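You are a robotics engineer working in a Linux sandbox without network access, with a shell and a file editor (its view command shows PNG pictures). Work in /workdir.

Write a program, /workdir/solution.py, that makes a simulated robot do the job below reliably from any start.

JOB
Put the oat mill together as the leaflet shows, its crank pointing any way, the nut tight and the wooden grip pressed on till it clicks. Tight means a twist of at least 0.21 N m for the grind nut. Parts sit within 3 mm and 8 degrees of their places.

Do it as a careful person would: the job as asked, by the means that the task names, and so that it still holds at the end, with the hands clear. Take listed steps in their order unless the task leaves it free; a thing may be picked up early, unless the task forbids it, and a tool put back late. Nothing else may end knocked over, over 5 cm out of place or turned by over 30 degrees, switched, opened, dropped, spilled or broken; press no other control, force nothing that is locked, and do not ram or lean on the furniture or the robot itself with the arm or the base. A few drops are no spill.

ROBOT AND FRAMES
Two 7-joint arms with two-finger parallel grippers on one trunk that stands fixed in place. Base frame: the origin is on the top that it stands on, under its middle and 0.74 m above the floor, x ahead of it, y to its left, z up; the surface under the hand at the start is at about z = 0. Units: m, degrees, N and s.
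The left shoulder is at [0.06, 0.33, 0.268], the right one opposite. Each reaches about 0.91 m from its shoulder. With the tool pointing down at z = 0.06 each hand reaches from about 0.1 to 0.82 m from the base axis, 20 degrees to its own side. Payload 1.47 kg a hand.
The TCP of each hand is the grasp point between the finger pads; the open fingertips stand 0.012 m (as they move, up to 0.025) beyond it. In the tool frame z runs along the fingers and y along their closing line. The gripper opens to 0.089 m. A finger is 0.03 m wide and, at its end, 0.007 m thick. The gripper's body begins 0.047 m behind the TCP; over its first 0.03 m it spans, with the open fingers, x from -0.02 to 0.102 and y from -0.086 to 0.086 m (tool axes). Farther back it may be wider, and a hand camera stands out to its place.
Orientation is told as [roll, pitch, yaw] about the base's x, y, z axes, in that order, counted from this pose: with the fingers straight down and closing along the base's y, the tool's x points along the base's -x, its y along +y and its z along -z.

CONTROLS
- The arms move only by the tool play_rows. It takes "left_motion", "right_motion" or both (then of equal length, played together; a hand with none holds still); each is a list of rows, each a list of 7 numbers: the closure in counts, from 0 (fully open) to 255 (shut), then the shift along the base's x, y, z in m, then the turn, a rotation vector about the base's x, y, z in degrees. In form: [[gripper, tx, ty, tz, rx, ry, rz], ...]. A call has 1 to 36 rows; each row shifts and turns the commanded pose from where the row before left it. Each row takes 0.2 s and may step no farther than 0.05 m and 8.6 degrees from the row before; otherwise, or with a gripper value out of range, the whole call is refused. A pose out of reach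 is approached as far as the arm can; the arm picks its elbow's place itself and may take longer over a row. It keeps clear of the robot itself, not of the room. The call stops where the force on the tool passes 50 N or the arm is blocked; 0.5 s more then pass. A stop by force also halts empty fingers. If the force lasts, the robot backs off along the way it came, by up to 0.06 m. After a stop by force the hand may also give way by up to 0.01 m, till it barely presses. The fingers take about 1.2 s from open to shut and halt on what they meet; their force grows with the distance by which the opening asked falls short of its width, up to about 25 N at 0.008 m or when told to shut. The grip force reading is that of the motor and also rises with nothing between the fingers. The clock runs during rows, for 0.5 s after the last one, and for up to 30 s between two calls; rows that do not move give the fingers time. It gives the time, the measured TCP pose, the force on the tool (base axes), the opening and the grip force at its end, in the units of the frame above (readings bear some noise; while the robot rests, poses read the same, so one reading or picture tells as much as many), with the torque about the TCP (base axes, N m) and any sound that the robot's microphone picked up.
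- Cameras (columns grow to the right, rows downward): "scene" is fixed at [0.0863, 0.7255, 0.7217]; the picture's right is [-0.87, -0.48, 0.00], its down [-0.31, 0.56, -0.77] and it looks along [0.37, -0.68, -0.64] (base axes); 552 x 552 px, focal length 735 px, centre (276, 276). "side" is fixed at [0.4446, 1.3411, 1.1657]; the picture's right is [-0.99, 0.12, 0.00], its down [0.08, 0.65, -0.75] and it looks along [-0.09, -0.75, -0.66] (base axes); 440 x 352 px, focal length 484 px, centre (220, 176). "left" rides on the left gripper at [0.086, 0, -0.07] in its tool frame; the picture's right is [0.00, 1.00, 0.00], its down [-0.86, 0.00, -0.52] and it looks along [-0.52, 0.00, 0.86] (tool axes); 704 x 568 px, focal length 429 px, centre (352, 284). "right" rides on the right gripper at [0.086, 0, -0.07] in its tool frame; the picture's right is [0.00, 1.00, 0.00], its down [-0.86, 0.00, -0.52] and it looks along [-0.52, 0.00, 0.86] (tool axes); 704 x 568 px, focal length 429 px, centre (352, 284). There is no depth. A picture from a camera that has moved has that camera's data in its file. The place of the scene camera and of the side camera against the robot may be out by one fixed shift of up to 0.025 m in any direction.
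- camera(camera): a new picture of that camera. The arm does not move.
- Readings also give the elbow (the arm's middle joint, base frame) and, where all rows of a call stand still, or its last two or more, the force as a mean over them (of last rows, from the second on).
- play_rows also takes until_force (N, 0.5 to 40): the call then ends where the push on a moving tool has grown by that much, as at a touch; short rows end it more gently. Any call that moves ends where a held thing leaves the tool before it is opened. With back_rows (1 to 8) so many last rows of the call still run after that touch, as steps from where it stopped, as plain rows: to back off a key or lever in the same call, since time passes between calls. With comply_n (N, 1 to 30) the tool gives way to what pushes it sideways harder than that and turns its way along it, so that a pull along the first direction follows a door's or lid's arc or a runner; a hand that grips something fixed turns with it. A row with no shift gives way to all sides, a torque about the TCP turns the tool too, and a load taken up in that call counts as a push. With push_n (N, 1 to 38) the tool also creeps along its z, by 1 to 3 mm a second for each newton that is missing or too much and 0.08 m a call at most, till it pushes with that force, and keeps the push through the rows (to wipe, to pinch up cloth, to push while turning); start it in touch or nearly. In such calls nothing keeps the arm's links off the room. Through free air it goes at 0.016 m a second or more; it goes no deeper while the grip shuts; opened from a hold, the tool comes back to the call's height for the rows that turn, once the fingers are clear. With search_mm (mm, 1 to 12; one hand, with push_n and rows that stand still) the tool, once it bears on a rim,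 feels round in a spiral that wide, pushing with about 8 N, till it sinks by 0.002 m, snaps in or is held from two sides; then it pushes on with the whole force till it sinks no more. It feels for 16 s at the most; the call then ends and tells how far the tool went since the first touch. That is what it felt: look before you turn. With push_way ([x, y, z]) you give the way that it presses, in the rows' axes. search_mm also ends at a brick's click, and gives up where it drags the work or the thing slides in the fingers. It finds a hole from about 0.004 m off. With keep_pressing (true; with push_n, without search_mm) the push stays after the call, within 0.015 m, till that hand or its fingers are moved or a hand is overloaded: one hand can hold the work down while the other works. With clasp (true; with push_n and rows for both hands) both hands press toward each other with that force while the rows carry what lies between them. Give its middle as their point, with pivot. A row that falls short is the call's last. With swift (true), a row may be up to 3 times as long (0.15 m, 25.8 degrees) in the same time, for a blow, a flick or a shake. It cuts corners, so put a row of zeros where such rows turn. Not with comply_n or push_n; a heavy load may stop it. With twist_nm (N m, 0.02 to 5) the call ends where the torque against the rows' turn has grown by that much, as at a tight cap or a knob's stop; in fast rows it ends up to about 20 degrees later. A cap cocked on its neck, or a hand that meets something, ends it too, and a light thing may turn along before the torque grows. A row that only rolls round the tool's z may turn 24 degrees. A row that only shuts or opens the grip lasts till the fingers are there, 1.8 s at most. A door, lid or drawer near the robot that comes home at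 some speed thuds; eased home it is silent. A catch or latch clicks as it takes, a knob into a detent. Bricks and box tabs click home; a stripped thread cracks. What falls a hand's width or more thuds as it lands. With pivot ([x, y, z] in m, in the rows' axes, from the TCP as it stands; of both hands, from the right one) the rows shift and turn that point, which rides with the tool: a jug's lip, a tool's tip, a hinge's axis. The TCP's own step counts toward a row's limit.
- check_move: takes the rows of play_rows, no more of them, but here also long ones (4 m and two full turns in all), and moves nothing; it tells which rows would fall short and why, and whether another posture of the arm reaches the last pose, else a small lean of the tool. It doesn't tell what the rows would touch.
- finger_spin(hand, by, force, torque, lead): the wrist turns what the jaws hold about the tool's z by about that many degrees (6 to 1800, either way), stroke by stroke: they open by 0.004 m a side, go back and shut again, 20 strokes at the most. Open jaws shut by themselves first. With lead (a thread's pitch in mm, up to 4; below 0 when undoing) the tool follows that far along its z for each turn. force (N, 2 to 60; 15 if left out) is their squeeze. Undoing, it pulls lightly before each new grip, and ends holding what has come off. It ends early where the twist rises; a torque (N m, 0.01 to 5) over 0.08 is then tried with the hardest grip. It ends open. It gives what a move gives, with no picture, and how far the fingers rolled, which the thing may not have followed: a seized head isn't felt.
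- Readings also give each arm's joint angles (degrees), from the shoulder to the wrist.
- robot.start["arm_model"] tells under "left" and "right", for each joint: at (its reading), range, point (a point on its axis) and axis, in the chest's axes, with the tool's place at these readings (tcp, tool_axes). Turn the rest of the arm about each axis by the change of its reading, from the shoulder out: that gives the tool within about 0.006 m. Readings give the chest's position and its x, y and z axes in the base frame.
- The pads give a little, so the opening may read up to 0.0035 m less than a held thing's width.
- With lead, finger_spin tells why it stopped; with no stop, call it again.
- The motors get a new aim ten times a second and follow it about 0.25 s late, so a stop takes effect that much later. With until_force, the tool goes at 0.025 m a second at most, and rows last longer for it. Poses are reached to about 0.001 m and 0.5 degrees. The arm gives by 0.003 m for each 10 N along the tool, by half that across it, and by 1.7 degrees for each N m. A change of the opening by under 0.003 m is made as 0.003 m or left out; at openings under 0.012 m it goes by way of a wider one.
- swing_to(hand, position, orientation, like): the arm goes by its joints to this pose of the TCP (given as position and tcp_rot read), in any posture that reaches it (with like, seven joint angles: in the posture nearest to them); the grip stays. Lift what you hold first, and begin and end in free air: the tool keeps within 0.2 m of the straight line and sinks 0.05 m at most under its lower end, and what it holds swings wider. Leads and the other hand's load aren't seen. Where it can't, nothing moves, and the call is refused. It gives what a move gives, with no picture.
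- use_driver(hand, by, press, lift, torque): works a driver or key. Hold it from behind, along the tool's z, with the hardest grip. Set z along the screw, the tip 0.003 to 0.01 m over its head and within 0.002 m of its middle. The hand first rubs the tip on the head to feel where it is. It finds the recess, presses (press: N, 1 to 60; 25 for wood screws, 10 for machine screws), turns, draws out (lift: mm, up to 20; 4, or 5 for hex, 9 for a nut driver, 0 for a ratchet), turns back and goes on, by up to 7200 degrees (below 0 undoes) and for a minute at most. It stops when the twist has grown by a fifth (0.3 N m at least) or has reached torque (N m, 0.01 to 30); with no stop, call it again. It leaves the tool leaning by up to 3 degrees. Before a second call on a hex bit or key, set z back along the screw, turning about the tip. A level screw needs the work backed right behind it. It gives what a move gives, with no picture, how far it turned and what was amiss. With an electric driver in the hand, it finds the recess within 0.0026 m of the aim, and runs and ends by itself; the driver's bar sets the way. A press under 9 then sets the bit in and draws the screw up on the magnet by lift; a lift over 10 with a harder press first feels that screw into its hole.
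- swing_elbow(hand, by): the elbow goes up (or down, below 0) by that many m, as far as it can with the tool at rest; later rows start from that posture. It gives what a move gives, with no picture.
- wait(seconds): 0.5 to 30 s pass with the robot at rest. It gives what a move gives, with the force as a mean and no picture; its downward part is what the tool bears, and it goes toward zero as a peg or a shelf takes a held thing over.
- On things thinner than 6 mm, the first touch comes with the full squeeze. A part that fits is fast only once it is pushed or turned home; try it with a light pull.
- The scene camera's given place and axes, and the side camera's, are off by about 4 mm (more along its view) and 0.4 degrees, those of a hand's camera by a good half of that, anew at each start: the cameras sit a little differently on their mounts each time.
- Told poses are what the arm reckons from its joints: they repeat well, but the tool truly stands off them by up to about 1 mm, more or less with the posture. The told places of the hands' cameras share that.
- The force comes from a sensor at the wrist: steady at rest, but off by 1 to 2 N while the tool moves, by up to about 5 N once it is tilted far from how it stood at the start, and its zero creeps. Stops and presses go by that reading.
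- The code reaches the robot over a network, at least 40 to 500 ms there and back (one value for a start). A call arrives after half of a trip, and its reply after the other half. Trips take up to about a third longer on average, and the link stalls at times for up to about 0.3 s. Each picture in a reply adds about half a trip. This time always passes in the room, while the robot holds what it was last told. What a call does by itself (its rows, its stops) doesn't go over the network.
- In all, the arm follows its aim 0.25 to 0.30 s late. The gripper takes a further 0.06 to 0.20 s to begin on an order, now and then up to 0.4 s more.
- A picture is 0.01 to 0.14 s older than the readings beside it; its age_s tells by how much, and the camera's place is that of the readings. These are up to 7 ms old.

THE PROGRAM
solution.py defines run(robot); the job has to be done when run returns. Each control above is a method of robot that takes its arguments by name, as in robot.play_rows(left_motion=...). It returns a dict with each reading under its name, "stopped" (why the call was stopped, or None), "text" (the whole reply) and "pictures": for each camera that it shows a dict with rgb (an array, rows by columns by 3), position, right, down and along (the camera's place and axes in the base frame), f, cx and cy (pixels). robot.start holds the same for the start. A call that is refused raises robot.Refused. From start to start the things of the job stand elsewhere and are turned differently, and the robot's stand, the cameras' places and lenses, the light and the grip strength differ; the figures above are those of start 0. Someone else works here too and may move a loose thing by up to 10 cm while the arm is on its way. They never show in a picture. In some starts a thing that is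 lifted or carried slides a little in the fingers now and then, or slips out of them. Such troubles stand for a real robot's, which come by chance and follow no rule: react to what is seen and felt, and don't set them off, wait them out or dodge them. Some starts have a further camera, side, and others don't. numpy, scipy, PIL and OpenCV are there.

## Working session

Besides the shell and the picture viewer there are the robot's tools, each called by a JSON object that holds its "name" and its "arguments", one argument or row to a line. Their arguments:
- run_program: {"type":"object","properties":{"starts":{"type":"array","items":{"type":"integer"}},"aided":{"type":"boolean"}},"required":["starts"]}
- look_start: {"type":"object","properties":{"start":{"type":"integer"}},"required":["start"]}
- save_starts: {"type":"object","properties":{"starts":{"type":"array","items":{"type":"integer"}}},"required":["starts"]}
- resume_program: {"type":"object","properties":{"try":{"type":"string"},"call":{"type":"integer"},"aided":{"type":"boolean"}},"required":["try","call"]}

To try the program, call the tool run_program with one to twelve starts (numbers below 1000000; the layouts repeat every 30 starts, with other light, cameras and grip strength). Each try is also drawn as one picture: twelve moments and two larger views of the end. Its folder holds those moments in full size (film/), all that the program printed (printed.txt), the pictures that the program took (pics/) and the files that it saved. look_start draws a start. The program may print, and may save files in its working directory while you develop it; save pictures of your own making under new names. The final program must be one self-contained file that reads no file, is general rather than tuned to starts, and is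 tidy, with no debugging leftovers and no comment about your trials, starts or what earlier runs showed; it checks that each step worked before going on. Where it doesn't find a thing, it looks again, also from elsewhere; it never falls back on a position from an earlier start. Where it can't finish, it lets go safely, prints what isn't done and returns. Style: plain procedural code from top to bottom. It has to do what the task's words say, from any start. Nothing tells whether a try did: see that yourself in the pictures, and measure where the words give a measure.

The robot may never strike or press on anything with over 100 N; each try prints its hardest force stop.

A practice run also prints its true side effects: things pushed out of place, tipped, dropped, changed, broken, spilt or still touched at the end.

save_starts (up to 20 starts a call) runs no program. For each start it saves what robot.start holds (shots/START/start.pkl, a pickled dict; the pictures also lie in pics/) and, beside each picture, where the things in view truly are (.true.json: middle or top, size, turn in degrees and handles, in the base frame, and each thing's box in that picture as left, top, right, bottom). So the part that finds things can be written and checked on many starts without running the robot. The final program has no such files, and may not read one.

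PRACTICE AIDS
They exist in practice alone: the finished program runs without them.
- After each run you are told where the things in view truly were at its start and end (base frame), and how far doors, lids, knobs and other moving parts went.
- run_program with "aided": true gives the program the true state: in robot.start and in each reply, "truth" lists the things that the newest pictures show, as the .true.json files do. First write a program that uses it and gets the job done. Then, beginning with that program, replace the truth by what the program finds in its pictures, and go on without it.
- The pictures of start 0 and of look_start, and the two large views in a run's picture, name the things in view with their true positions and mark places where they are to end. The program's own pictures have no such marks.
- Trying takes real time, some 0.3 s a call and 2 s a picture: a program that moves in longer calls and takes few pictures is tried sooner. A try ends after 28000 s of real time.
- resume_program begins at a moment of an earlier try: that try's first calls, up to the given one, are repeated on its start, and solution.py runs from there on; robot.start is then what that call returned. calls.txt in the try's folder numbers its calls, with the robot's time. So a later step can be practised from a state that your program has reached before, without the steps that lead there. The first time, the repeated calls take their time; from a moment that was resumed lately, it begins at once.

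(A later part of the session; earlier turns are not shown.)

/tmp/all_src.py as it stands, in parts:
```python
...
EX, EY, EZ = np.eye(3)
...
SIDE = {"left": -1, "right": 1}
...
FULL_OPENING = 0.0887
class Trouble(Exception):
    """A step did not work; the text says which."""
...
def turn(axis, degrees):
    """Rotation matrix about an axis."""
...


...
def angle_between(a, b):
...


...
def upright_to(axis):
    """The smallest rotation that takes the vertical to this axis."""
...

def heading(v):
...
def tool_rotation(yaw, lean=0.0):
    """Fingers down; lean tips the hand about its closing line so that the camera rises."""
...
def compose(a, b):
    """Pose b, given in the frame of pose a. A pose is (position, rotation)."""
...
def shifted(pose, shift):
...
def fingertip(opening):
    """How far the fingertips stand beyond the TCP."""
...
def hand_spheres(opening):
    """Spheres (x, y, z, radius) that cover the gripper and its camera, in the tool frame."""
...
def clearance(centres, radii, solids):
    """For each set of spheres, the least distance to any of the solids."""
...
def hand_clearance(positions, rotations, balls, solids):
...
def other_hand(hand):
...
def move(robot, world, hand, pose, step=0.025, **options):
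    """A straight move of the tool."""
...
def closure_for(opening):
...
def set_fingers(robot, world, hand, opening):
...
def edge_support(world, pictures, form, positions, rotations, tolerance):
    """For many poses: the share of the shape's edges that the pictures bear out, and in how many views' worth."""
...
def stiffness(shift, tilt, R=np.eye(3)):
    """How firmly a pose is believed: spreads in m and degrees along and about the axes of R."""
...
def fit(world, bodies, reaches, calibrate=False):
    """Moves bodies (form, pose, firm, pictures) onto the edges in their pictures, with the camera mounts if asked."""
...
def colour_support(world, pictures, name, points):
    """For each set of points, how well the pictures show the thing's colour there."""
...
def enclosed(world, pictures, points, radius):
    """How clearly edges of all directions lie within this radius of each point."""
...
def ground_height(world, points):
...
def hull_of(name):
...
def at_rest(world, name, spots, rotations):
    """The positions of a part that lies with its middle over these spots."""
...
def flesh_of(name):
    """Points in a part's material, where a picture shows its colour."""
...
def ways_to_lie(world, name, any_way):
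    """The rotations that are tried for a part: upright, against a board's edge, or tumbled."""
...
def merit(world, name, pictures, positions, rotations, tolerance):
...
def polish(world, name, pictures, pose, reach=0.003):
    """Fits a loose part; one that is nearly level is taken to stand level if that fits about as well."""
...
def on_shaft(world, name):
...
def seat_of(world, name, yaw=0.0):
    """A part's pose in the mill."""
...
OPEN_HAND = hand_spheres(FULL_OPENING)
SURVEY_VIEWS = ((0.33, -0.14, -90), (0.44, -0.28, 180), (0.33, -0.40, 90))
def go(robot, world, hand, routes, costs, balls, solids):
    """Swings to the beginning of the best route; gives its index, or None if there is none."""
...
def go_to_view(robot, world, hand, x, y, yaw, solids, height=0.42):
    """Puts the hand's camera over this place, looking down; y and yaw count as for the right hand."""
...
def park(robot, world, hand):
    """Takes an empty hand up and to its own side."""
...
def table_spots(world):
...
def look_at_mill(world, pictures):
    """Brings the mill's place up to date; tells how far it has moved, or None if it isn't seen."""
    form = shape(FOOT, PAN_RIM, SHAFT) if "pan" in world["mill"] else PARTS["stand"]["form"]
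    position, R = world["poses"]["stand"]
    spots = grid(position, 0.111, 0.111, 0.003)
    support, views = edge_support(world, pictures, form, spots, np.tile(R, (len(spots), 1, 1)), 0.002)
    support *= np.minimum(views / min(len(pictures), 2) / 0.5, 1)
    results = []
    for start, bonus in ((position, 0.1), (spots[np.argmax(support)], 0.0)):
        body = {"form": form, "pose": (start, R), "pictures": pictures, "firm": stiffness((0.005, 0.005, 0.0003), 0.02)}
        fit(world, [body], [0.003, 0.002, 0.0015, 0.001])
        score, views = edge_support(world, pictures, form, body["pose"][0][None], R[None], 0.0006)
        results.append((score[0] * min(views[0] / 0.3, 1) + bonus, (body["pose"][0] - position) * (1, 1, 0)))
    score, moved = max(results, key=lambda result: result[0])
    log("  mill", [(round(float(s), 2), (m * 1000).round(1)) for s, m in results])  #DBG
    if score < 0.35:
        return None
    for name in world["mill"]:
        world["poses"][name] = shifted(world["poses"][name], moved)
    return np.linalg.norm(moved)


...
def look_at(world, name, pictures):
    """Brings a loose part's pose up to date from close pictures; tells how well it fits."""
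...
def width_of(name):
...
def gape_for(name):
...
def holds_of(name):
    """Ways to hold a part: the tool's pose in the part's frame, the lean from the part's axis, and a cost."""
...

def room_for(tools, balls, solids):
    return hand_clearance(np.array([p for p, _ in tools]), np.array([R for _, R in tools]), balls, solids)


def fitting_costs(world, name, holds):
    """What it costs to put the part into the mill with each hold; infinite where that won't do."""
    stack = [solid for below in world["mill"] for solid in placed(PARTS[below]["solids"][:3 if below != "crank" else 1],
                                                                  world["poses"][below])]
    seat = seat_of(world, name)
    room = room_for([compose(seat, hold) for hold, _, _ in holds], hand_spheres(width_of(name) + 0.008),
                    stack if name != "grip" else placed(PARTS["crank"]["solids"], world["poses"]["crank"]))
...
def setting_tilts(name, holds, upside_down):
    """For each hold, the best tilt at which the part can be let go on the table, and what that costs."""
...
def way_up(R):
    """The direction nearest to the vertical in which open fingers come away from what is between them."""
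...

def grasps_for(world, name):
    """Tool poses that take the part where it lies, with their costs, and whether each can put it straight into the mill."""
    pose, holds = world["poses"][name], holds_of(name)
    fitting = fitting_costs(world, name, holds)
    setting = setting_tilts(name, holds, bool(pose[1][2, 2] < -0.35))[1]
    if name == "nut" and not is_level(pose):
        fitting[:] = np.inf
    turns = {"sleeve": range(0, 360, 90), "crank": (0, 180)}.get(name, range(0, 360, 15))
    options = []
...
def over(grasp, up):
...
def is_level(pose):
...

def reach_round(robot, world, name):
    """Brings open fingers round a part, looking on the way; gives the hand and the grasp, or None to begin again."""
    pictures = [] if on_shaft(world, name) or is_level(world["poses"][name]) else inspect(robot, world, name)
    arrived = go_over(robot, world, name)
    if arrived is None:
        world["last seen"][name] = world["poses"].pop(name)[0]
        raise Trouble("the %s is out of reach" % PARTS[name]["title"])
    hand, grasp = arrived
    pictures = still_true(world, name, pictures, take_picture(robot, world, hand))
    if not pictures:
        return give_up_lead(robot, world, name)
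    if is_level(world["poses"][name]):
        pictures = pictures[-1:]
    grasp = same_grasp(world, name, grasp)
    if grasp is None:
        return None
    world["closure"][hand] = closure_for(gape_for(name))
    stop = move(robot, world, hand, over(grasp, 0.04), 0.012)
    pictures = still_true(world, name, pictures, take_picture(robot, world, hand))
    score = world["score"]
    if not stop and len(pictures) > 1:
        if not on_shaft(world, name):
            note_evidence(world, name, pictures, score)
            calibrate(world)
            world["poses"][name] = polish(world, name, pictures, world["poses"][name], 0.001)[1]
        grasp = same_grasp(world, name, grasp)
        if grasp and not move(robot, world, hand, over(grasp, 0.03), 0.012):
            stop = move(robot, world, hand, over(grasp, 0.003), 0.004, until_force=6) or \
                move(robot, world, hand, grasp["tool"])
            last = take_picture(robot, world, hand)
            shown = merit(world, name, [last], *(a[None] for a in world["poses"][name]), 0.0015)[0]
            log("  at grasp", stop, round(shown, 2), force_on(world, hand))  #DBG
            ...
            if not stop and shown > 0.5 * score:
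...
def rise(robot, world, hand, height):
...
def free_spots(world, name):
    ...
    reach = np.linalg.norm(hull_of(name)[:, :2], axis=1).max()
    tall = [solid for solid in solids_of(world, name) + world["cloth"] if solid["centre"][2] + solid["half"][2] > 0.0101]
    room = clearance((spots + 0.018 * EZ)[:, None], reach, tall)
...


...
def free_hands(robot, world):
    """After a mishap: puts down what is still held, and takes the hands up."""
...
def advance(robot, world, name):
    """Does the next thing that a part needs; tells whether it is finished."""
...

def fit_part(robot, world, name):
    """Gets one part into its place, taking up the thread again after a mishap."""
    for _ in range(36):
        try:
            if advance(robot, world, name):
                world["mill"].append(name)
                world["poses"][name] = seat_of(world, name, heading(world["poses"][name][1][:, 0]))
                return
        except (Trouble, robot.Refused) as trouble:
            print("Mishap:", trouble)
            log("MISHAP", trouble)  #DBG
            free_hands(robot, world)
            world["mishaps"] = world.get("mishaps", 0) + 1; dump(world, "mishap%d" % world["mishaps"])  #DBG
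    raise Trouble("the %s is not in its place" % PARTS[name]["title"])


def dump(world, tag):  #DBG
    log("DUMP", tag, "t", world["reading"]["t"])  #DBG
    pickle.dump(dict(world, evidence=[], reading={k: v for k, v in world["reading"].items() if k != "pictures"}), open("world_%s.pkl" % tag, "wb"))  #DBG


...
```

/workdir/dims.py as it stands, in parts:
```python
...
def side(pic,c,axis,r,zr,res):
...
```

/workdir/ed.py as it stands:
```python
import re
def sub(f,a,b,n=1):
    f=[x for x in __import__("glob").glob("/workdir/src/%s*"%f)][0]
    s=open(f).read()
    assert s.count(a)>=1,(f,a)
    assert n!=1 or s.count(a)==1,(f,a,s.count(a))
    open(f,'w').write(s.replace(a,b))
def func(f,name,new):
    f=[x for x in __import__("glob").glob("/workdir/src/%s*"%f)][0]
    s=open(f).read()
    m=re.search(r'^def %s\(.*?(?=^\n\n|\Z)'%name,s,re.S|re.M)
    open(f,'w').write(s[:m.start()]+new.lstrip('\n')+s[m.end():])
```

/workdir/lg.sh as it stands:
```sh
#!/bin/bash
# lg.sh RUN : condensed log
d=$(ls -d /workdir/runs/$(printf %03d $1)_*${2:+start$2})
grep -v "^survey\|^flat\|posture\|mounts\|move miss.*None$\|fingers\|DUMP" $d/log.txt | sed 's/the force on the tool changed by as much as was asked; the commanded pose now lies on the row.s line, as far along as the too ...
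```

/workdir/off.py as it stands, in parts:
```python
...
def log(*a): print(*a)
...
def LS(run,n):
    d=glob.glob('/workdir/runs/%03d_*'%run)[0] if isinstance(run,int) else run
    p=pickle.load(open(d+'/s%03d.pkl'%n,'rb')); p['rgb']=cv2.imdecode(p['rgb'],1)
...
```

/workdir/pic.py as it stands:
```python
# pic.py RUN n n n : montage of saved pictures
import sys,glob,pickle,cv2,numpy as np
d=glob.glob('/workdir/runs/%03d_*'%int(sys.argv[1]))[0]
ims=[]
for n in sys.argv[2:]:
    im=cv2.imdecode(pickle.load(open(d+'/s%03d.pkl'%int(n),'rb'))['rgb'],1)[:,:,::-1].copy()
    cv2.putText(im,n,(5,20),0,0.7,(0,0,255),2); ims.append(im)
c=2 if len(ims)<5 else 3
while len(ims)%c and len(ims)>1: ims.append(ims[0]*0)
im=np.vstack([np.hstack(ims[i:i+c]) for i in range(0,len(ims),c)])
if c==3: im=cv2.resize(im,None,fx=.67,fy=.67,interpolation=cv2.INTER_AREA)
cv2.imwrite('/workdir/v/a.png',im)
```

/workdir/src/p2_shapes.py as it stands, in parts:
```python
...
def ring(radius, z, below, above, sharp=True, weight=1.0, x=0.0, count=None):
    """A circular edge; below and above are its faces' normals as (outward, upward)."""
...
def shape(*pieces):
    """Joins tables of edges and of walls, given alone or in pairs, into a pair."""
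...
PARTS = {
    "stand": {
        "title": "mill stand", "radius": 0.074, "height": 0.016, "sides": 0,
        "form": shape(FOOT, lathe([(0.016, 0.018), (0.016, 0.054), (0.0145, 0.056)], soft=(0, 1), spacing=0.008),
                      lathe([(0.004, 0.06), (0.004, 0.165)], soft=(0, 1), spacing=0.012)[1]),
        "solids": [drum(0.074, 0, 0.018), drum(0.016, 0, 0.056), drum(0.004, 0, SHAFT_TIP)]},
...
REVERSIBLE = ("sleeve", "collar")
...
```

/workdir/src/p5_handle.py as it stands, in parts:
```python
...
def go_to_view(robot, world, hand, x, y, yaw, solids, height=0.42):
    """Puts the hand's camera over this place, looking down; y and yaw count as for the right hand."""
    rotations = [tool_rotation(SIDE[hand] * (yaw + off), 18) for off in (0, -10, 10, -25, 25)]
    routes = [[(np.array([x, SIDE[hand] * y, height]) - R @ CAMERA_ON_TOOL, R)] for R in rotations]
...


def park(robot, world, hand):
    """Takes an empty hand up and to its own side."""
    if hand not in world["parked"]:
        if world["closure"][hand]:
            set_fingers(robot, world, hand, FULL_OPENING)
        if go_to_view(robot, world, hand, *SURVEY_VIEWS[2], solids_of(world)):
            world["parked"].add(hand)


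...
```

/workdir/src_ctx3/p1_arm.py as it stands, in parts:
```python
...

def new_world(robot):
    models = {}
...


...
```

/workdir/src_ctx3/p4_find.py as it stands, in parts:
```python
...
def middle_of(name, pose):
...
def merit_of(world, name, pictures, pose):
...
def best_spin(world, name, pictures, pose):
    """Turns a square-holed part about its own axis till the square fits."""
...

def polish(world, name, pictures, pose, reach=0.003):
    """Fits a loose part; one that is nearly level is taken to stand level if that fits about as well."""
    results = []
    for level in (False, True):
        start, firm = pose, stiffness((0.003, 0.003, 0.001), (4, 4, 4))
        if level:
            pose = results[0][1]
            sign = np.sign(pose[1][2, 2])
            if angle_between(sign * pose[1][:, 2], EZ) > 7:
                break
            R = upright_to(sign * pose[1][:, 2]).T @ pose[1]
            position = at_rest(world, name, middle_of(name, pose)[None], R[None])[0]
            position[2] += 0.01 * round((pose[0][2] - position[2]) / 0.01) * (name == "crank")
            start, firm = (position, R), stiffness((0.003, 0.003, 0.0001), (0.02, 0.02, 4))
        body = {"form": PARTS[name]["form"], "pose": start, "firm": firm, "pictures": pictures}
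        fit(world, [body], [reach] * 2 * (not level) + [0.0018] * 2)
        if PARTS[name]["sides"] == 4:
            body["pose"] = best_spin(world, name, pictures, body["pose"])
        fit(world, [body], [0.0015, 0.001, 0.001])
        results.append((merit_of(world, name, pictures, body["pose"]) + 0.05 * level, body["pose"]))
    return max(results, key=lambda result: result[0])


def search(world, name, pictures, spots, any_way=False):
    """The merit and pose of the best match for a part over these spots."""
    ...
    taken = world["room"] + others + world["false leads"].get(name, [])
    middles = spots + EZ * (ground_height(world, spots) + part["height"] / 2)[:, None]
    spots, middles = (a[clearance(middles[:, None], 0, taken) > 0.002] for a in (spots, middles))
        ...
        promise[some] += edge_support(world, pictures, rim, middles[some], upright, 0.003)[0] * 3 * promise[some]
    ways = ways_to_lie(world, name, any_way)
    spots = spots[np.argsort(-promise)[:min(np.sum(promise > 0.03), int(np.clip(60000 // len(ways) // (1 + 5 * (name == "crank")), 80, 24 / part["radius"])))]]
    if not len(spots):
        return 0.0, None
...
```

```bash
cd /workdir && cat > e2.py <<'E'
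from ed import *
sub('p5','    if score < 0.35:\n        return None\n    for name in world["mill"]','    if score < 0.3:\n        return None\n    for name in world["mill"]')
func('p5','grasps_for','''
def turned_over(name, pose):
    return compose(pose, (EZ * PARTS[name]["height"], turn(EY, 180)))


def holds_at(world, name, pose):
    """The holds of a part in this pose that the hand can take from above and that lead on."""
    holds = holds_of(name)
    fitting = fitting_costs(world, name, holds)
    setting = setting_tilts(name, holds, bool(pose[1][2, 2] < -0.35))[1]
    if name == "nut" and not is_level(pose):
        fitting[:] = np.inf
    useful = [(hold, fit_cost, set_cost) for hold, fit_cost, set_cost in zip(holds, fitting, setting)
              if min(fit_cost, set_cost) < np.inf]
    options = []
    for spin in {"sleeve": range(0, 360, 90), "crank": (0, 180)}.get(name, range(0, 360, 15)):
        frame = compose(pose, (np.zeros(3), turn(EZ, spin)))
        for (hold, lean, cost), fit_cost, set_cost in useful:
            tool = compose(frame, hold)
            if tool[1][2, 2] < -0.45 and abs(tool[1][2, 1]) < 0.45:
                cost += min(fit_cost, set_cost) + abs(tool[1][2, 1]) * 2 + max(tool[1][2, 2] + 0.85, 0) * 3
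                options.append({"tool": tool, "cost": cost, "direct": fit_cost <= set_cost, "pose": pose,
                                "kind": (spin, lean, pose is world["poses"][name])})
    return options


def grasps_for(world, name):
    """Tool poses that take the part where it lies, with their costs, and whether each can put it straight into the mill."""
    pose, others = world["poses"][name], solids_of(world, name)
    poses = [pose] + [turned_over(name, pose)] * (name in REVERSIBLE)
    options = [option for way in poses if len(poses) == 1 or way[1][2, 2] > -0.5 for option in holds_at(world, name, way)]
    shut = room_for([option["tool"] for option in options], hand_spheres(width_of(name)), others)
    options, shut = [option for option, room in zip(options, shut) if room > 0.0012], shut[shut > 0.0012]
    tools = [option["tool"] for option in options]
    floors = [solid for solid in others if is_floor(solid)]
    around = [solid for solid in solids_of(world) if not is_floor(solid)]
    best = {}
    for margin, handicap in ((0.018, 0.0), (0.009, 2.0)):
        gaping = hand_spheres(width_of(name) + margin)
        room = np.min([room_for([shifted(tool, way_up(tool[1]) * up) for tool in tools], gaping, around)
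                       for up in (0, 0.012, 0.025, 0.045, 0.07)], 0)
        low = np.minimum(shut, room_for(tools, gaping, floors))
        crowding = np.maximum(0.006 - room, 0) * 400 + np.maximum(0.0025 - low, 0) * 250 + handicap
        crowding += np.maximum(0.005 - room_for(tools, gaping, world["cloth"]), 0) * 120
        for option, extra in zip(options, np.where((room > 0.001) & (low > 0.0012), crowding, np.inf)):
            if option["cost"] + extra < best.get(option["kind"], {"cost": np.inf})["cost"]:
                best[option["kind"]] = dict(option, cost=option["cost"] + extra, gape=width_of(name) + margin)
        if len(best) > 20:
            break
    least = min((option["cost"] for option in best.values()), default=0)
    return [dict(option, least=least) for option in best.values()]
''')
func('p5','room_for','''
def room_for(tools, balls, solids):
    if not len(tools):
        return np.zeros(0)
    return hand_clearance(np.array([p for p, _ in tools]), np.array([R for _, R in tools]), balls, solids)


def is_floor(solid):
    return solid["centre"][2] + solid["half"][2] < 0.0101 and solid["half"][0] > 0.1
''')
sub('p5','if solid["centre"][2] + solid["half"][2] > 0.0101]','if not is_floor(solid)]')
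sub('p5','''    world["closure"][hand] = closure_for(gape_for(name))
    stop = move''','''    world["closure"][hand] = closure_for(grasp["gape"])
    stop = move''')
sub('p5','''        if grasp and not move(robot, world, hand, over(grasp, 0.03), 0.012):
''','''        world["closure"][hand] = closure_for(grasp["gape"]) if grasp else world["closure"][hand]
        if grasp and not move(robot, world, hand, over(grasp, 0.03), 0.012):
            world["poses"][name] = grasp["pose"]
''')
sub('p5','''    if arrived is None:
        world["last seen"][name] = world["poses"].pop(name)[0]
        raise Trouble("the %s is out of reach" % PARTS[name]["title"])
''','''    if arrived is None:
        return push_clear(robot, world, name)
''')
sub('p5','def reach_round(','''def pushes_for(world, name):
    """Routes of shut fingers that push a part to where it has more room, and their costs."""
    pose, balls = world["poses"][name], hand_spheres(0)
    hull, others = hull_of(name) @ pose[1].T + pose[0], solids_of(world, name)
    centre = hull.mean(0)
    ground = ground_height(world, centre[None])[0]
    blocking = [solid for solid in others if not is_floor(solid) or solid["centre"][2] > ground]
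    now = clearance(hull[None], 0, blocking)[0]
    routes, costs = [], []
    for way, length in ((turn(EZ, a) @ EX, length) for a in range(0, 360, 15) for length in (0.025, 0.05, 0.08, 0.11)):
        end = centre + way * length
        sweep = clearance(hull + np.linspace(0, length, 12)[:, None, None] * way, 0, blocking).min()
        room = clearance((end * (1, 1, 0) + EZ * (ground + 0.008))[None, None], 0, blocking + world["cloth"])[0]
        cost = max(0.07 - room, 0) * 100 + length * 12 + max(min(now, 0.002) - sweep - 0.001, 0) * 700
        cost += np.linalg.norm(np.maximum(np.abs(end[:2] - (0.35, 0)) - (0.1, 0.36), 0)) * 30
        behind = centre + way * (((hull - centre) @ way).min() - 0.014)
        for yaw, lean, high in ((y, l, h) for y in (0, 90, 180, 270) for l in (0, 20, 40) for h in (0.003, 0.0125)):
            R = tool_rotation(heading(way) + yaw, lean)
            start = behind * (1, 1, 0) - R[:, 2] * fingertip(0) - way * 0.009 * (yaw % 180 == 0)
            start += EZ * (ground + high - (balls[:, :3] @ R[2] - balls[:, 3]).min() - start[2])
            if ground + high < hull[:, 2].max() - 0.001:
                routes.append([(start + EZ * 0.06, R), (start, R), (start + way * (length + 0.005), R)])
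                costs.append(cost + lean / 40 + high * 100 + 0.5 * (yaw % 180 == 0))
    room = np.min([room_for([shifted(route[1], (route[k][0] - route[1][0]) * share) for route in routes], balls, solids)
                   for k, solids in ((0, solids_of(world)), (2, others)) for share in (0, 0.3, 0.6, 1)], 0)
    fine = np.flatnonzero(room > 0.001)
    return [routes[k] for k in fine], np.array(costs)[fine] + np.maximum(0.003 - room[fine], 0) * 300


def push_clear(robot, world, name):
    """Pushes a part that the fingers can't get round to where it has more room."""
    routes, costs = pushes_for(world, name)
    near = "left" if world["poses"][name][0][1] > 0 else "right"
    for hand in (near, other_hand(near)) * (len(routes) > 0 and not on_shaft(world, name)):
        park(robot, world, other_hand(hand))
        index = go(robot, world, hand, routes, costs, OPEN_HAND, solids_of(world))
        if index is not None:
            _, start, end = routes[index]
            log(" push", name, start[0], end[0], costs[index])  #DBG
            set_fingers(robot, world, hand, 0)
            if not move(robot, world, hand, start, 0.005, until_force=6):
                move(robot, world, hand, end, 0.004, until_force=8)
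            rise(robot, world, hand, 0.08)
            break
    world["last seen"][name] = world["poses"].pop(name)[0]
    raise Trouble("the fingers can't get round the %s" % PARTS[name]["title"])


def reach_round(''')
func('p6','fit_part','''
def fit_part(robot, world, name):
    """Gets one part into its place, taking up the thread again after a mishap."""
    mishaps = []
    for _ in range(48):
        try:
            if advance(robot, world, name):
                world["mill"].append(name)
                world["poses"][name] = seat_of(world, name, heading(world["poses"][name][1][:, 0]))
                return
        except (Trouble, robot.Refused) as trouble:
            mishaps.append(str(trouble))
            if mishaps.count(str(trouble)) > 6:
                raise Trouble(str(trouble))
            print("Mishap:", trouble)
            log("MISHAP", trouble)  #DBG
            free_hands(robot, world)
            world["mishaps"] = world.get("mishaps", 0) + 1; dump(world, "mishap%d" % world["mishaps"])  #DBG
    raise Trouble("the %s is not in its place" % PARTS[name]["title"])
''')
E
python3 e2.py; cat > t_a.py <<'E'
exec(open('off.py').read())
import time
p,w=LS(22,35)
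look_at(w,'sleeve',[p])
t=time.time();g=grasps_for(w,'sleeve');print(time.time()-t,[(o['kind'],round(o['cost'],1),o['gape'],o['direct']) for o in g])
t=time.time();r,c=pushes_for(w,'sleeve');print(time.time()-t,len(r))
for k in np.argsort(c)[:8]: print(round(c[k],2),r[k][1][0],r[k][2][0],r[k][1][1][:,2],r[k][1][1][:,1])
E
python3 t_a.py
```

```text
  look at sleeve 0.89 [ 532.6305 -239.5064    6.9527] [0.0441 0.9989 0.0156] 21.7 moved [2.617  0.1088 0.5142]
0.4612607955932617 [((0, 50, False), np.float64(10.9), 0.023, np.False_), ((0, 60, False), np.float64(11.5), 0.023, np.False_), ((0, 70, False), np.float64(13.2), 0.023, np.False_), ((180, -60, False), np.float64(15.5), 0.023, np.False_), ((180, -50, False), np.float64(12.4), 0.023, np.False_), ((180, -40, False), np.float64(12.0), 0.023, np.False_), ((180, -30, False), np.float64(11.5), 0.023, np.False_)]
1.6982626914978027 477
8.61 [ 0.5341 -0.1492  0.0278] [ 0.5341 -0.1792  0.0278] [ 0.  0. -1.] [ 1. -0.  0.]
8.61 [ 0.5341 -0.1492  0.0278] [ 0.5341 -0.1792  0.0278] [ 0.  0. -1.] [-1.  0.  0.]
8.61 [ 0.5258 -0.1582  0.0306] [ 0.5258 -0.1882  0.0306] [ 0.342  -0.     -0.9397] [-0. -1.  0.]
8.79 [ 0.5341 -0.1492  0.0278] [ 0.5341 -0.2042  0.0278] [ 0.  0. -1.] [ 1. -0.  0.]
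8.79 [ 0.5341 -0.1492  0.0278] [ 0.5341 -0.2042  0.0278] [ 0.  0. -1.] [-1.  0.  0.]
8.79 [ 0.5258 -0.1582  0.0306] [ 0.5258 -0.2132  0.0306] [ 0.342  -0.     -0.9397] [-0. -1.  0.]
8.96 [ 0.5489 -0.2612  0.0278] [ 0.5411 -0.2322  0.0278] [ 0.  0. -1.] [-0.9659 -0.2588  0.    ]
8.96 [ 0.5385 -0.2546  0.0306] [ 0.5308 -0.2257  0.0306] [ 0.3304  0.0885 -0.9397] [ 0.2588 -0.9659  0.    ]
```

```bash
cd /workdir && cat > e3.py <<'E'
from ed import *
sub('p5','''        room = clearance((end * (1, 1, 0) + EZ * (ground + 0.008))[None, None], 0, blocking + world["cloth"])[0]
        cost = max(0.07 - room, 0) * 100 + length * 12 + max(min(now, 0.002) - sweep - 0.001, 0) * 700
''','''        crowding = np.mean(clearance((end * (1, 1, 0) + EZ * ground + funnel)[:, None], 0, blocking + world["cloth"]) < 0.004)
        cost = crowding * 30 + length * 8 + max(min(now, 0.002) - sweep - 0.001, 0) * 700
''')
sub('p5','''    routes, costs = [], []
    for way, length in''','''    funnel = np.vstack([ring(r, z, (0, 1), (0, 1), count=16)[:, :3] for r, z in ((0.022, 0.005), (0.04, 0.01), (0.07, 0.04))])
    routes, costs = [], []
    for way, length in''')
E
python3 e3.py; python3 t_a.py | tail -8
sed -i 's/^d=glob.glob.*/d=[x for x in glob.glob("\/workdir\/runs\/%03d_*"%int(sys.argv[1].split(":")[0])) if ":" not in sys.argv[1] or x.endswith("start"+sys.argv[1].split(":")[1])][0]/' res.sh pic.py
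sed -i "s/    d=glob.glob('\/workdir\/runs\/%03d_\*'%run)\[0\] if isinstance(run,int) else run/    d=glob.glob('\/workdir\/runs\/%03d_*'%run)[0] if isinstance(run,int) else '\/workdir\/runs\/%03d_start%d'%run if isinstance(run,tuple) else run/" off.py
grep -n "MISHAP\|DUMP" runs/022_start0/log.txt | head -8; ./res.sh 22 mishap1
```

```text
7.81 [ 0.5489 -0.2612  0.0278] [ 0.5191 -0.1501  0.0278] [ 0.  0. -1.] [-0.9659 -0.2588  0.    ]
7.81 [ 0.5489 -0.2612  0.0278] [ 0.5191 -0.1501  0.0278] [ 0.  0. -1.] [0.9659 0.2588 0.    ]
8.04 [ 0.5466 -0.2525  0.0373] [ 0.5168 -0.1414  0.0373] [ 0.  0. -1.] [-0.2588  0.9659  0.    ]
8.28 [ 0.551  -0.2692  0.0306] [ 0.5213 -0.1581  0.0306] [-0.0885  0.3304 -0.9397] [0.9659 0.2588 0.    ]
8.34 [ 0.5467 -0.2532  0.0306] [ 0.517  -0.1421  0.0306] [ 0.0885 -0.3304 -0.9397] [-0.9659 -0.2588  0.    ]
8.54 [ 0.5489 -0.2612  0.0373] [ 0.5191 -0.1501  0.0373] [ 0.  0. -1.] [-0.9659 -0.2588  0.    ]
8.54 [ 0.5489 -0.2612  0.0373] [ 0.5191 -0.1501  0.0373] [ 0.  0. -1.] [0.9659 0.2588 0.    ]
8.54 [ 0.5385 -0.2546  0.0401] [ 0.5088 -0.1436  0.0401] [ 0.3304  0.0885 -0.9397] [ 0.2588 -0.9659  0.    ]
28:DUMP pan t 23.5
69:DUMP bed t 104.8
155:DUMP sleeve t 228.8
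177:MISHAP the square drive sleeve is not in the fingers
179:DUMP mishap1 t 258.4
199:MISHAP the square drive sleeve is out of reach
201:DUMP mishap2 t 295.2
231:MISHAP the square drive sleeve is out of reach
/workdir/runs/022_start0 t 258.4 ['107 258.4 s play_rows']
```

{"name": "resume_program", "arguments": {
  "try": "runs/022_start0",
  "call": 107
}}

```text
start 0: the program ran to its end; ended at 791 s after 221 calls; force stops 0; side effects: none; picture: runs/023_start0/film.png
truly, at the start (base frame, m): mill stand middle [0.413, -0.018, 0.085], turned -164.0 degrees; flour pan middle [0.452, 0.319, 0.023], turned -166.0 degrees; grey bed stone middle [0.312, 0.207, 0.019], turned -100.0 degrees; square drive sleeve middle [0.468, -0.345, 0.044], turned -90.0 degrees; beige runner stone middle [0.244, 0.258, 0.016], turned -24.0 degrees; copper hopper middle [0.404, -0.252, 0.026], turned 166.0 degrees; black crank middle [0.468, -0.224, 0.033], turned -90.0 degrees; white collar middle [0.31, -0.204, 0.015], turned 120.0 degrees; grind nut middle [0.264, -0.322, 0.011], turned 150.0 degrees; wooden grip middle [0.494, -0.117, 0.013], turned 76.0 degrees; parts board middle [0.393, 0.263, 0.005], turned -100.0 degrees; oat mill leaflet middle [0.643, 0.0, 0.133], turned -90.0 degrees; parts board middle [0.393, -0.275, 0.013], turned -90.0 degrees; teal washcloth middle [0.355, -0.48, 0.023], its own corners [[0.35, -0.489, 0.003], [0.463, -0.502, 0.005], [0.404, -0.533, 0.036], [0.226, -0.507, 0.003]], 26% lying open
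truly, at the end (base frame, m): mill stand middle [0.413, -0.018, 0.085], turned -164.0 degrees; flour pan middle [0.413, -0.018, 0.031], turned 118.0 degrees; grey bed stone middle [0.413, -0.018, 0.065], turned -145.0 degrees; square drive sleeve middle [0.554, -0.275, 0.007], turned 1.0 degrees; beige runner stone middle [0.244, 0.258, 0.016], turned -24.0 degrees; copper hopper middle [0.404, -0.252, 0.026], turned 166.0 degrees; black crank middle [0.468, -0.224, 0.033], turned -90.0 degrees; white collar middle [0.31, -0.204, 0.015], turned 120.0 degrees; grind nut middle [0.264, -0.322, 0.011], turned 150.0 degrees; wooden grip middle [0.494, -0.117, 0.013], turned 76.0 degrees; parts board middle [0.393, 0.263, 0.005], turned -100.0 degrees; parts board middle [0.393, -0.275, 0.013], turned -90.0 degrees; teal washcloth middle [0.355, -0.48, 0.023], its own corners [[0.35, -0.489, 0.003], [0.463, -0.502, 0.005], [0.404, -0.533, 0.036], [0.226, -0.507, 0.003]], 26% lying open
Mishap: the fingers can't get round the square drive sleeve
Mishap: the square drive sleeve is not found
Mishap: the square drive sleeve is not found
Mishap: the square drive sleeve is not found
Mishap: the square drive sleeve is not found
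Mishap: the square drive sleeve is not found
Mishap: the square drive sleeve is not found
Stopped, as the square drive sleeve is not found. Not done: square drive sleeve, beige runner stone, copper hopper, black crank, white collar, grind nut, wooden grip.
```

```bash
cd /workdir && W=220 ./lg.sh 23 | head -70
```

```text
===== sleeve t 258.4
 picture 31 right t 264.6
 picture 32 right t 268.2
 picture 33 right t 271.9
 mill [(0.96, array([-0.4, -2.1, -0. ])), (0.87, array([-0.1, -2.6, -0. ]))]
 on shaft [(np.float64(0.09), np.float64(74.0)), (np.float64(0.1), np.float64(77.8))]
find again sleeve right (np.float64(0.6670966306782913), (array([ 0.5312, -0.2418, 0.0091]), array([[-0.0288, -0.9994, 0.0166],
 [ 0.0385, 0.0155, 0.9991],
 [-0.9988, 0.0294, 0.038 ]])))
 picture 34 right t 281.8
 look at sleeve 0.81 [ 530.001 -239.8081 7.7827] [ 0.0485 0.9988 -0.0005] -4.9 moved [-0.1648 1.9444 -2.6345]
 picture 35 right t 291.5
 look at sleeve 0.71 [ 529.8612 -239.2984 6.826 ] [0.0621 0.9979 0.0178] 165.7 moved [ 0.3145 0.4792 -0.3441]
 push sleeve [ 0.5171 -0.1505 0.0373] [ 0.5469 -0.2616 0.0373] 9.277496795860051
 picture 36 right t 317.1
 picture 37 right t 320.9
 picture 38 right t 324.7
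 mill [(0.97, array([-0.1, -0.3, 0. ])), (0.87, array([-0.3, -0.1, -0. ]))]
 on shaft [(np.float64(0.09), np.float64(74.0)), (np.float64(0.1), np.float64(77.6))]
find again sleeve right (np.float64(0.3699534409729912), (array([ 0.4535, -0.2602, 0.0186]), array([[-0.8133, -0.5818, 0.0046],
 [ 0.0258, -0.0281, 0.9993],
 [-0.5813, 0.8128, 0.0378]])))
 picture 39 left t 334.6
 picture 40 left t 337.8
 picture 41 left t 341.6
 mill [(1.04, array([-0. , -0.4, -0. ])), (0.94, array([-0. , -0.3, -0. ]))]
 on shaft [(np.float64(0.0), np.float64(74.0)), (np.float64(0.0), np.float64(74.0))]
find again sleeve left (np.float64(0.3699534409729912), (array([ 0.4535, -0.2602, 0.0186]), array([[-0.8133, -0.5818, 0.0046],
 [ 0.0258, -0.0281, 0.9993],
 [-0.5813, 0.8128, 0.0378]])))
 picture 42 right t 351.0
 picture 43 right t 354.6
 picture 44 right t 358.4
 mill [(0.85, array([-0.4, -1.1, 0. ])), (0.76, array([-0.8, -2. , -0. ]))]
 on shaft [(np.float64(0.1), np.float64(74.0)), (np.float64(0.09), np.float64(87.3))]
find again sleeve right (np.float64(0.3699534409729912), (array([ 0.4535, -0.2602, 0.0186]), array([[-0.8133, -0.5818, 0.0046],
 [ 0.0258, -0.0281, 0.9993],
 [-0.5813, 0.8128, 0.0378]])))
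 picture 45 left t 367.9
 picture 46 left t 371.1
 picture 47 left t 374.7
 mill [(0.93, array([ 0.1, 1.5, -0. ])), (0.84, array([-0.2, 2.3, -0. ]))]
 on shaft [(np.float64(0.12), np.float64(74.0)), (np.float64(0.13), np.float64(78.7))]
find again sleeve left (np.float64(0.3699534409729912), (array([ 0.4535, -0.2602, 0.0186]), array([[-0.8133, -0.5818, 0.0046],
 [ 0.0258, -0.0281, 0.9993],
 [-0.5813, 0.8128, 0.0378]])))
MISHAP the square drive sleeve is not found
 picture 48 right t 384.4
 picture 49 right t 387.6
 picture 50 right t 391.5
 mill [(0.99, array([ 0.1, -0.2, -0. ])), (0.9, array([ 0. , -1.5, -0. ]))]
 on shaft [(np.float64(0.0), np.float64(74.0)), (np.float64(0.0), np.float64(74.4))]
find again sleeve right (np.float64(0.3600383414402879), (array([ 0.2656, -0.3306, 0.067 ]), array([[-0.9281, 0.3725, -0. ],
 [ 0.3725, 0.9281, -0. ],
 [ 0. , -0. , -1. ]])))
 picture 51 left t 401.5
 picture 52 left t 404.8
 picture 53 left t 408.6
 mill [(1.04, array([ 0.3, -0.1, -0. ])), (0.94, array([ 0.3, -0.2, -0. ]))]
 on shaft [(np.float64(0.0), np.float64(74.0)), (np.float64(0.0), np.float64(74.0))]
find again sleeve left (np.float64(0.3600383414402879), (array([ 0.2656, -0.3306, 0.067 ]), array([[-0.9281, 0.3725, -0. ],
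 [ 0.3725, 0.9281, -0. ],
 [ 0. , -0. , -1. ]])))
 picture 54 right t 418.2
 picture 55 right t 421.6
 picture 56 right t 425.4
 mill [(0.86, array([-0.5, -1.4, 0. ])), (0.76, array([-1. , -2.2, -0. ]))]
 on shaft [(np.float64(0.09), np.float64(74.0)), (np.float64(0.11), np.float64(87.0))]
find again sleeve right (np.float64(0.3600383414402879), (array([ 0.2656, -0.3306, 0.067 ]), array([[-0.9281, 0.3725, -0. ],
 [ 0.3725, 0.9281, -0. ],
```

```bash
cd /workdir && python3 pic.py 23 35 36 37 38; sed -n '/picture 35 /,/picture 36 /p' runs/023_start0/log.txt | cut -c1-220
```

```text
  picture 35 right t 291.5
  look at sleeve 0.71 [ 529.8612 -239.2984    6.826 ] [0.0621 0.9979 0.0178] 165.7 moved [ 0.3145  0.4792 -0.3441]
  posture right 9.31 9.28 [  6.  15.  16. 122.  -6.  44. -79.] path 1
 push sleeve [ 0.5171 -0.1505  0.0373] [ 0.5469 -0.2616  0.0373] 9.277496795860051
    fingers 0 255 0.0
    move miss [-0.3  0.2  0.3  0.   0.2 -0.2] None
    move miss [-0.5  1.   0.4  0.   0.2 -0.2] None
    move miss [-0.8  0.8 -0.9  0.1  0.  -0.1] None
MISHAP the fingers can't get round the square drive sleeve
    move miss [-1.   0.6 -0.5  0.1  0.1 -0.2] None
DUMP mishap2 t 313.7
  posture right 0.21 0.0 [ -5. -36.  12. 133.  25.  85. -98.] path 1
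  picture 36 right t 317.1
```

View /workdir/v/a.png

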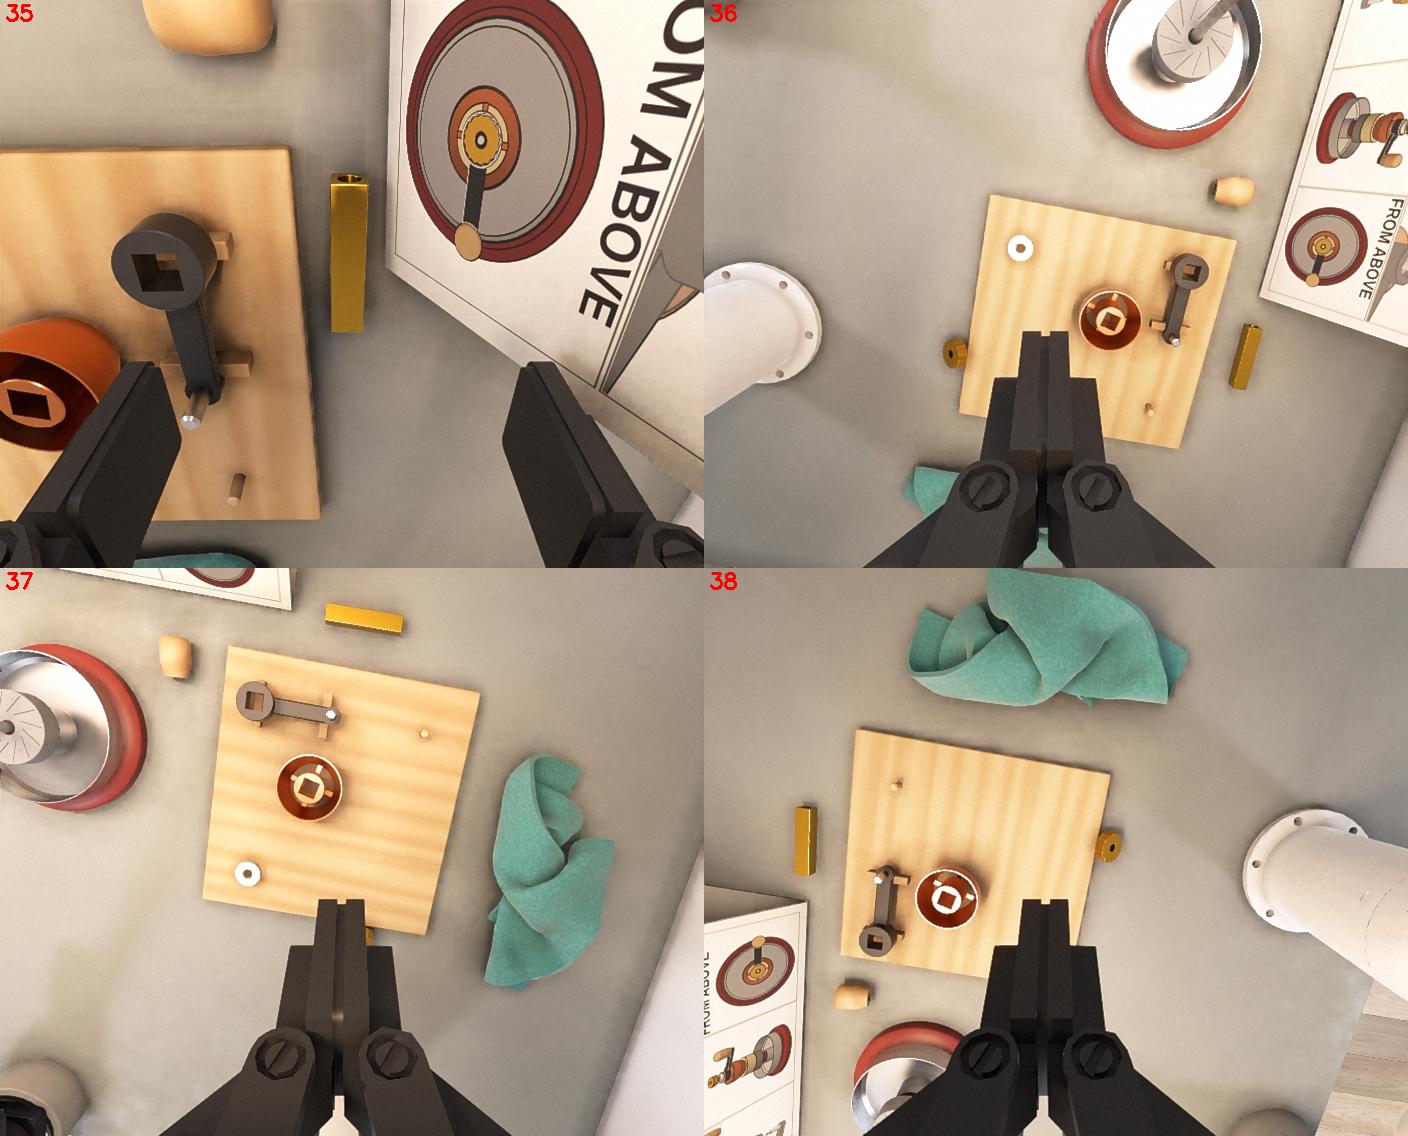

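```bash
cd /workdir && cat > t_a.py <<'E'
exec(open('off.py').read())
import time
P=[LS(23,n) for n in (36,37,38)]; w=P[-1][1]; P=[p for p,_ in P]
name='sleeve'; part=PARTS[name]
R=turn(EZ,-89)@turn(EY,90); pos=at_rest(w,name,np.array([[0.554,-0.275,0]]),R[None])[0]
print(pos, merit(w,name,P,pos[None],R[None],0.002), edge_support(w,P,part['form'],pos[None],R[None],0.002), colour_support(w,P,name,(flesh_of(name)@R.T+pos)[None]))
print(polish(w,name,P,(pos,R)))
spots=table_spots(w); middles=spots+EZ*(ground_height(w,spots)+part['height']/2)[:,None]
k=np.argmin(np.linalg.norm(spots-(0.554,-0.275,0),axis=1))
c=colour_support(w,P,name,middles[:,None]+(flesh_of(name)-EZ*part['height']/2)*0.4); e=enclosed(w,P,middles,part['radius']*1.3+0.004)
print(c[k],e[k],(c*e>c[k]*e[k]).sum(), len(ways_to_lie(w,name,True)))
E
python3 t_a.py
```

```text
[ 0.5534 -0.2415  0.007 ] [0.7678] (array([0.7678]), array([3.])) [0.9434]
(np.float64(0.7904037116032063), (array([ 0.5543, -0.2444,  0.0061]), array([[ 0.0634,  0.998 ,  0.0068],
       [-0.0036,  0.007 , -1.    ],
       [-0.998 ,  0.0634,  0.004 ]])))
0.54169294199313 0.021138212643563747 17650 246
```

```bash
cd /workdir && cat > e4.py <<'E'
from ed import *
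func('p4','polish','''
def polish(world, name, pictures, pose, reach=0.003):
    """Fits a loose part; one that lies nearly flat on a face is taken to lie flat if that fits about as well."""
    results = []
    for flat in (False, True):
        start, firm = pose, stiffness((0.003, 0.003, 0.001), (4, 4, 4))
        if flat:
            pose = results[0][1]
            face = pose[1][:, np.argmax(np.abs(pose[1][2])) if name == "sleeve" else 2]
            up = face * np.sign(face[2])
            if angle_between(up, EZ) > (7 if abs(up @ pose[1][:, 2]) > 0.5 else 46):
                break
            R = upright_to(up).T @ pose[1]
            position = at_rest(world, name, middle_of(name, pose)[None], R[None])[0]
            position[2] += 0.01 * round((pose[0][2] - position[2]) / 0.01) * (name == "crank")
            start, firm = (position, R), stiffness((0.003, 0.003, 0.0001), (0.02, 0.02, 4))
        body = {"form": PARTS[name]["form"], "pose": start, "firm": firm, "pictures": pictures}
        fit(world, [body], [reach] * 2 * (not flat) + [0.0018] * 2)
        if PARTS[name]["sides"] == 4 and not (flat and abs(start[1][2, 2]) < 0.5):
            body["pose"] = best_spin(world, name, pictures, body["pose"])
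        fit(world, [body], [0.0015, 0.001, 0.001])
        results.append((merit_of(world, name, pictures, body["pose"]) + 0.05 * flat, body["pose"]))
    return max(results, key=lambda result: result[0])
''')
s=open('src/p4_find.py').read()
a=s.index('    middles = spots + EZ * (ground_height(world, spots) + part["height"] / 2)'); b=s.index('    ways = ways_to_lie(world, name, any_way)')
s=s[:a]+'''    ground = spots + EZ * ground_height(world, spots)[:, None]
    free = clearance((ground + EZ * min(part["height"] / 2, part["radius"]))[:, None], 0, taken) > 0.002
    spots, ground = spots[free], ground[free]
    promise = promise_of(world, name, pictures, ground + EZ * part["height"] / 2, False)
    if any_way:
        promise = np.maximum(promise, promise_of(world, name, pictures, ground + EZ * part["radius"] * 0.9, True))
'''+s[b:]
s=s.replace('''def search(world''','''def promise_of(world, name, pictures, middles, on_its_side):
    """A quick measure of how likely it is that the part's middle is at each of these points."""
    part = PARTS[name]
    size = max(part["radius"], part["height"] / 2 * on_its_side)
    flesh = (flesh_of(name) - EZ * part["height"] / 2) * (0.3 if on_its_side else 1)
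    promise = colour_support(world, pictures, name, middles[:, None] + flesh)
    promise *= enclosed(world, pictures, middles, size * 1.3 + 0.004)
    if part["radius"] > 0.02 and not on_its_side:
        some = promise > 0.1
        upright = np.tile(np.eye(3), (some.sum(), 1, 1))
        rim = shape(ring(part["radius"], part["height"] / 2, (0, 1), (0, 1), count=24))
        promise[some] += edge_support(world, pictures, rim, middles[some], upright, 0.003)[0] * 3 * promise[some]
    return promise


def search(world''',1)
s=s.replace('''    spots = spots[np.argsort(-promise)[:min(np.sum(promise > 0.03), int(np.clip(60000 // len(ways) // (1 + 5 * (name == "crank")), 80, 24 / part["radius"])))]]
''','''    affordable = int(np.clip(60000 // len(ways) // (1 + 5 * (name == "crank")), 80, 24 / part["radius"]))
    spots = spots[np.argsort(-promise)[:min(np.sum(promise > 0.03), affordable)]]
''')
open('src/p4_find.py','w').write(s)
sub('p5','''    rotations = [tool_rotation(SIDE[hand] * (yaw + off), 18)''','''    open_fully(robot, world, hand)
    rotations = [tool_rotation(SIDE[hand] * (yaw + off), 18)''')
func('p5','park','''
def park(robot, world, hand):
    """Takes an empty hand up and to its own side."""
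    if hand not in world["parked"] and go_to_view(robot, world, hand, *SURVEY_VIEWS[2], solids_of(world)):
        world["parked"].add(hand)
''')
sub('p5','''    if world["closure"][hand]:
        set_fingers(robot, world, hand, FULL_OPENING)
    world["parked"].discard''','''    open_fully(robot, world, hand)
    world["parked"].discard''')
sub('p5','''            if world["closure"][hand]:
                set_fingers(robot, world, hand, FULL_OPENING)
''','''            open_fully(robot, world, hand)
''')
sub('p1','def new_world','''def open_fully(robot, world, hand):
    if world["closure"][hand]:
        set_fingers(robot, world, hand, FULL_OPENING)


def new_world''')
E
python3 e4.py; cat > t_a.py <<'E'
exec(open('off.py').read())
import time
for ns in ((36,37,38),(31,32,33),(42,43,44)):
    P=[LS(23,n) for n in ns]; w=P[-1][1]; P=[p for p,_ in P]
    t=time.time(); r=search(w,'sleeve',P,table_spots(w),True); print(r,w['dbg'],time.time()-t)
P=[LS(23,n) for n in (34,35)]; w=P[-1][1]; P=[p for p,_ in P]
look_at(w,'sleeve',P); print(w['poses']['sleeve']); print(len(grasps_for(w,'sleeve')))
E
python3 t_a.py
```

```text
(np.float64(0.8322432324619358), (array([ 0.5542, -0.3116,  0.007 ]), array([[ 0.    , -1.    , -0.0065],
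       [-0.    , -0.0065,  1.    ],
       [-1.    , -0.    , -0.    ]]))) [(np.float64(0.83), array([ 0.554, -0.278,  0.007])), (np.float64(0.83), array([ 0.554, -0.278,  0.007])), (np.float64(0.46), array([ 0.455, -0.227,  0.017])), (np.float64(0.46), array([ 0.455, -0.227,  0.017])), (np.float64(0.43), array([ 0.551, -0.279,  0.007])), (np.float64(0.48), array([ 0.554, -0.29 ,  0.007])), (np.float64(0.46), array([ 0.554, -0.29 ,  0.007]))] 2.6566126346588135
(np.float64(0.8600176086673683), (array([ 0.5329, -0.2413,  0.007 ]), array([[ 0.    , -0.9987,  0.0518],
       [-0.    ,  0.0518,  0.9987],
       [-1.    , -0.    , -0.    ]]))) [(np.float64(0.86), array([ 0.535, -0.208,  0.007])), (np.float64(0.86), array([ 0.535, -0.208,  0.007])), (np.float64(0.55), array([ 0.539, -0.209,  0.007])), (np.float64(0.72), array([ 0.532, -0.208,  0.007])), (np.float64(0.62), array([ 0.531, -0.208,  0.007])), (np.float64(0.47), array([ 0.455, -0.227,  0.019])), (np.float64(0.46), array([ 0.455, -0.227,  0.017]))] 2.5043811798095703
(np.float64(0.8778400962012045), (array([ 0.5525, -0.246 ,  0.007 ]), array([[ 0.    ,  0.9996,  0.0296],
       [ 0.    ,  0.0296, -0.9996],
       [-1.    ,  0.    , -0.    ]]))) [(np.float64(0.88), array([ 0.554, -0.279,  0.007])), (np.float64(0.88), array([ 0.554, -0.279,  0.007])), (np.float64(0.45), array([ 0.455, -0.227,  0.018])), (np.float64(0.47), array([ 0.455, -0.227,  0.016])), (np.float64(0.45), array([ 0.546, -0.283,  0.026])), (np.float64(0.46), array([ 0.546, -0.283,  0.026])), (np.float64(0.36), array([ 0.552, -0.279,  0.007]))] 2.5660853385925293
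  look at sleeve 0.71 [ 529.8612 -239.2984    6.826 ] [0.0621 0.9979 0.0178] 165.7 moved [ 0.3145  0.4792 -0.3441]
(array([ 0.5299, -0.2393,  0.0068]), array([[-0.0922, -0.9938,  0.0621],
       [ 0.0235,  0.0602,  0.9979],
       [-0.9955,  0.0935,  0.0178]]))
0
```

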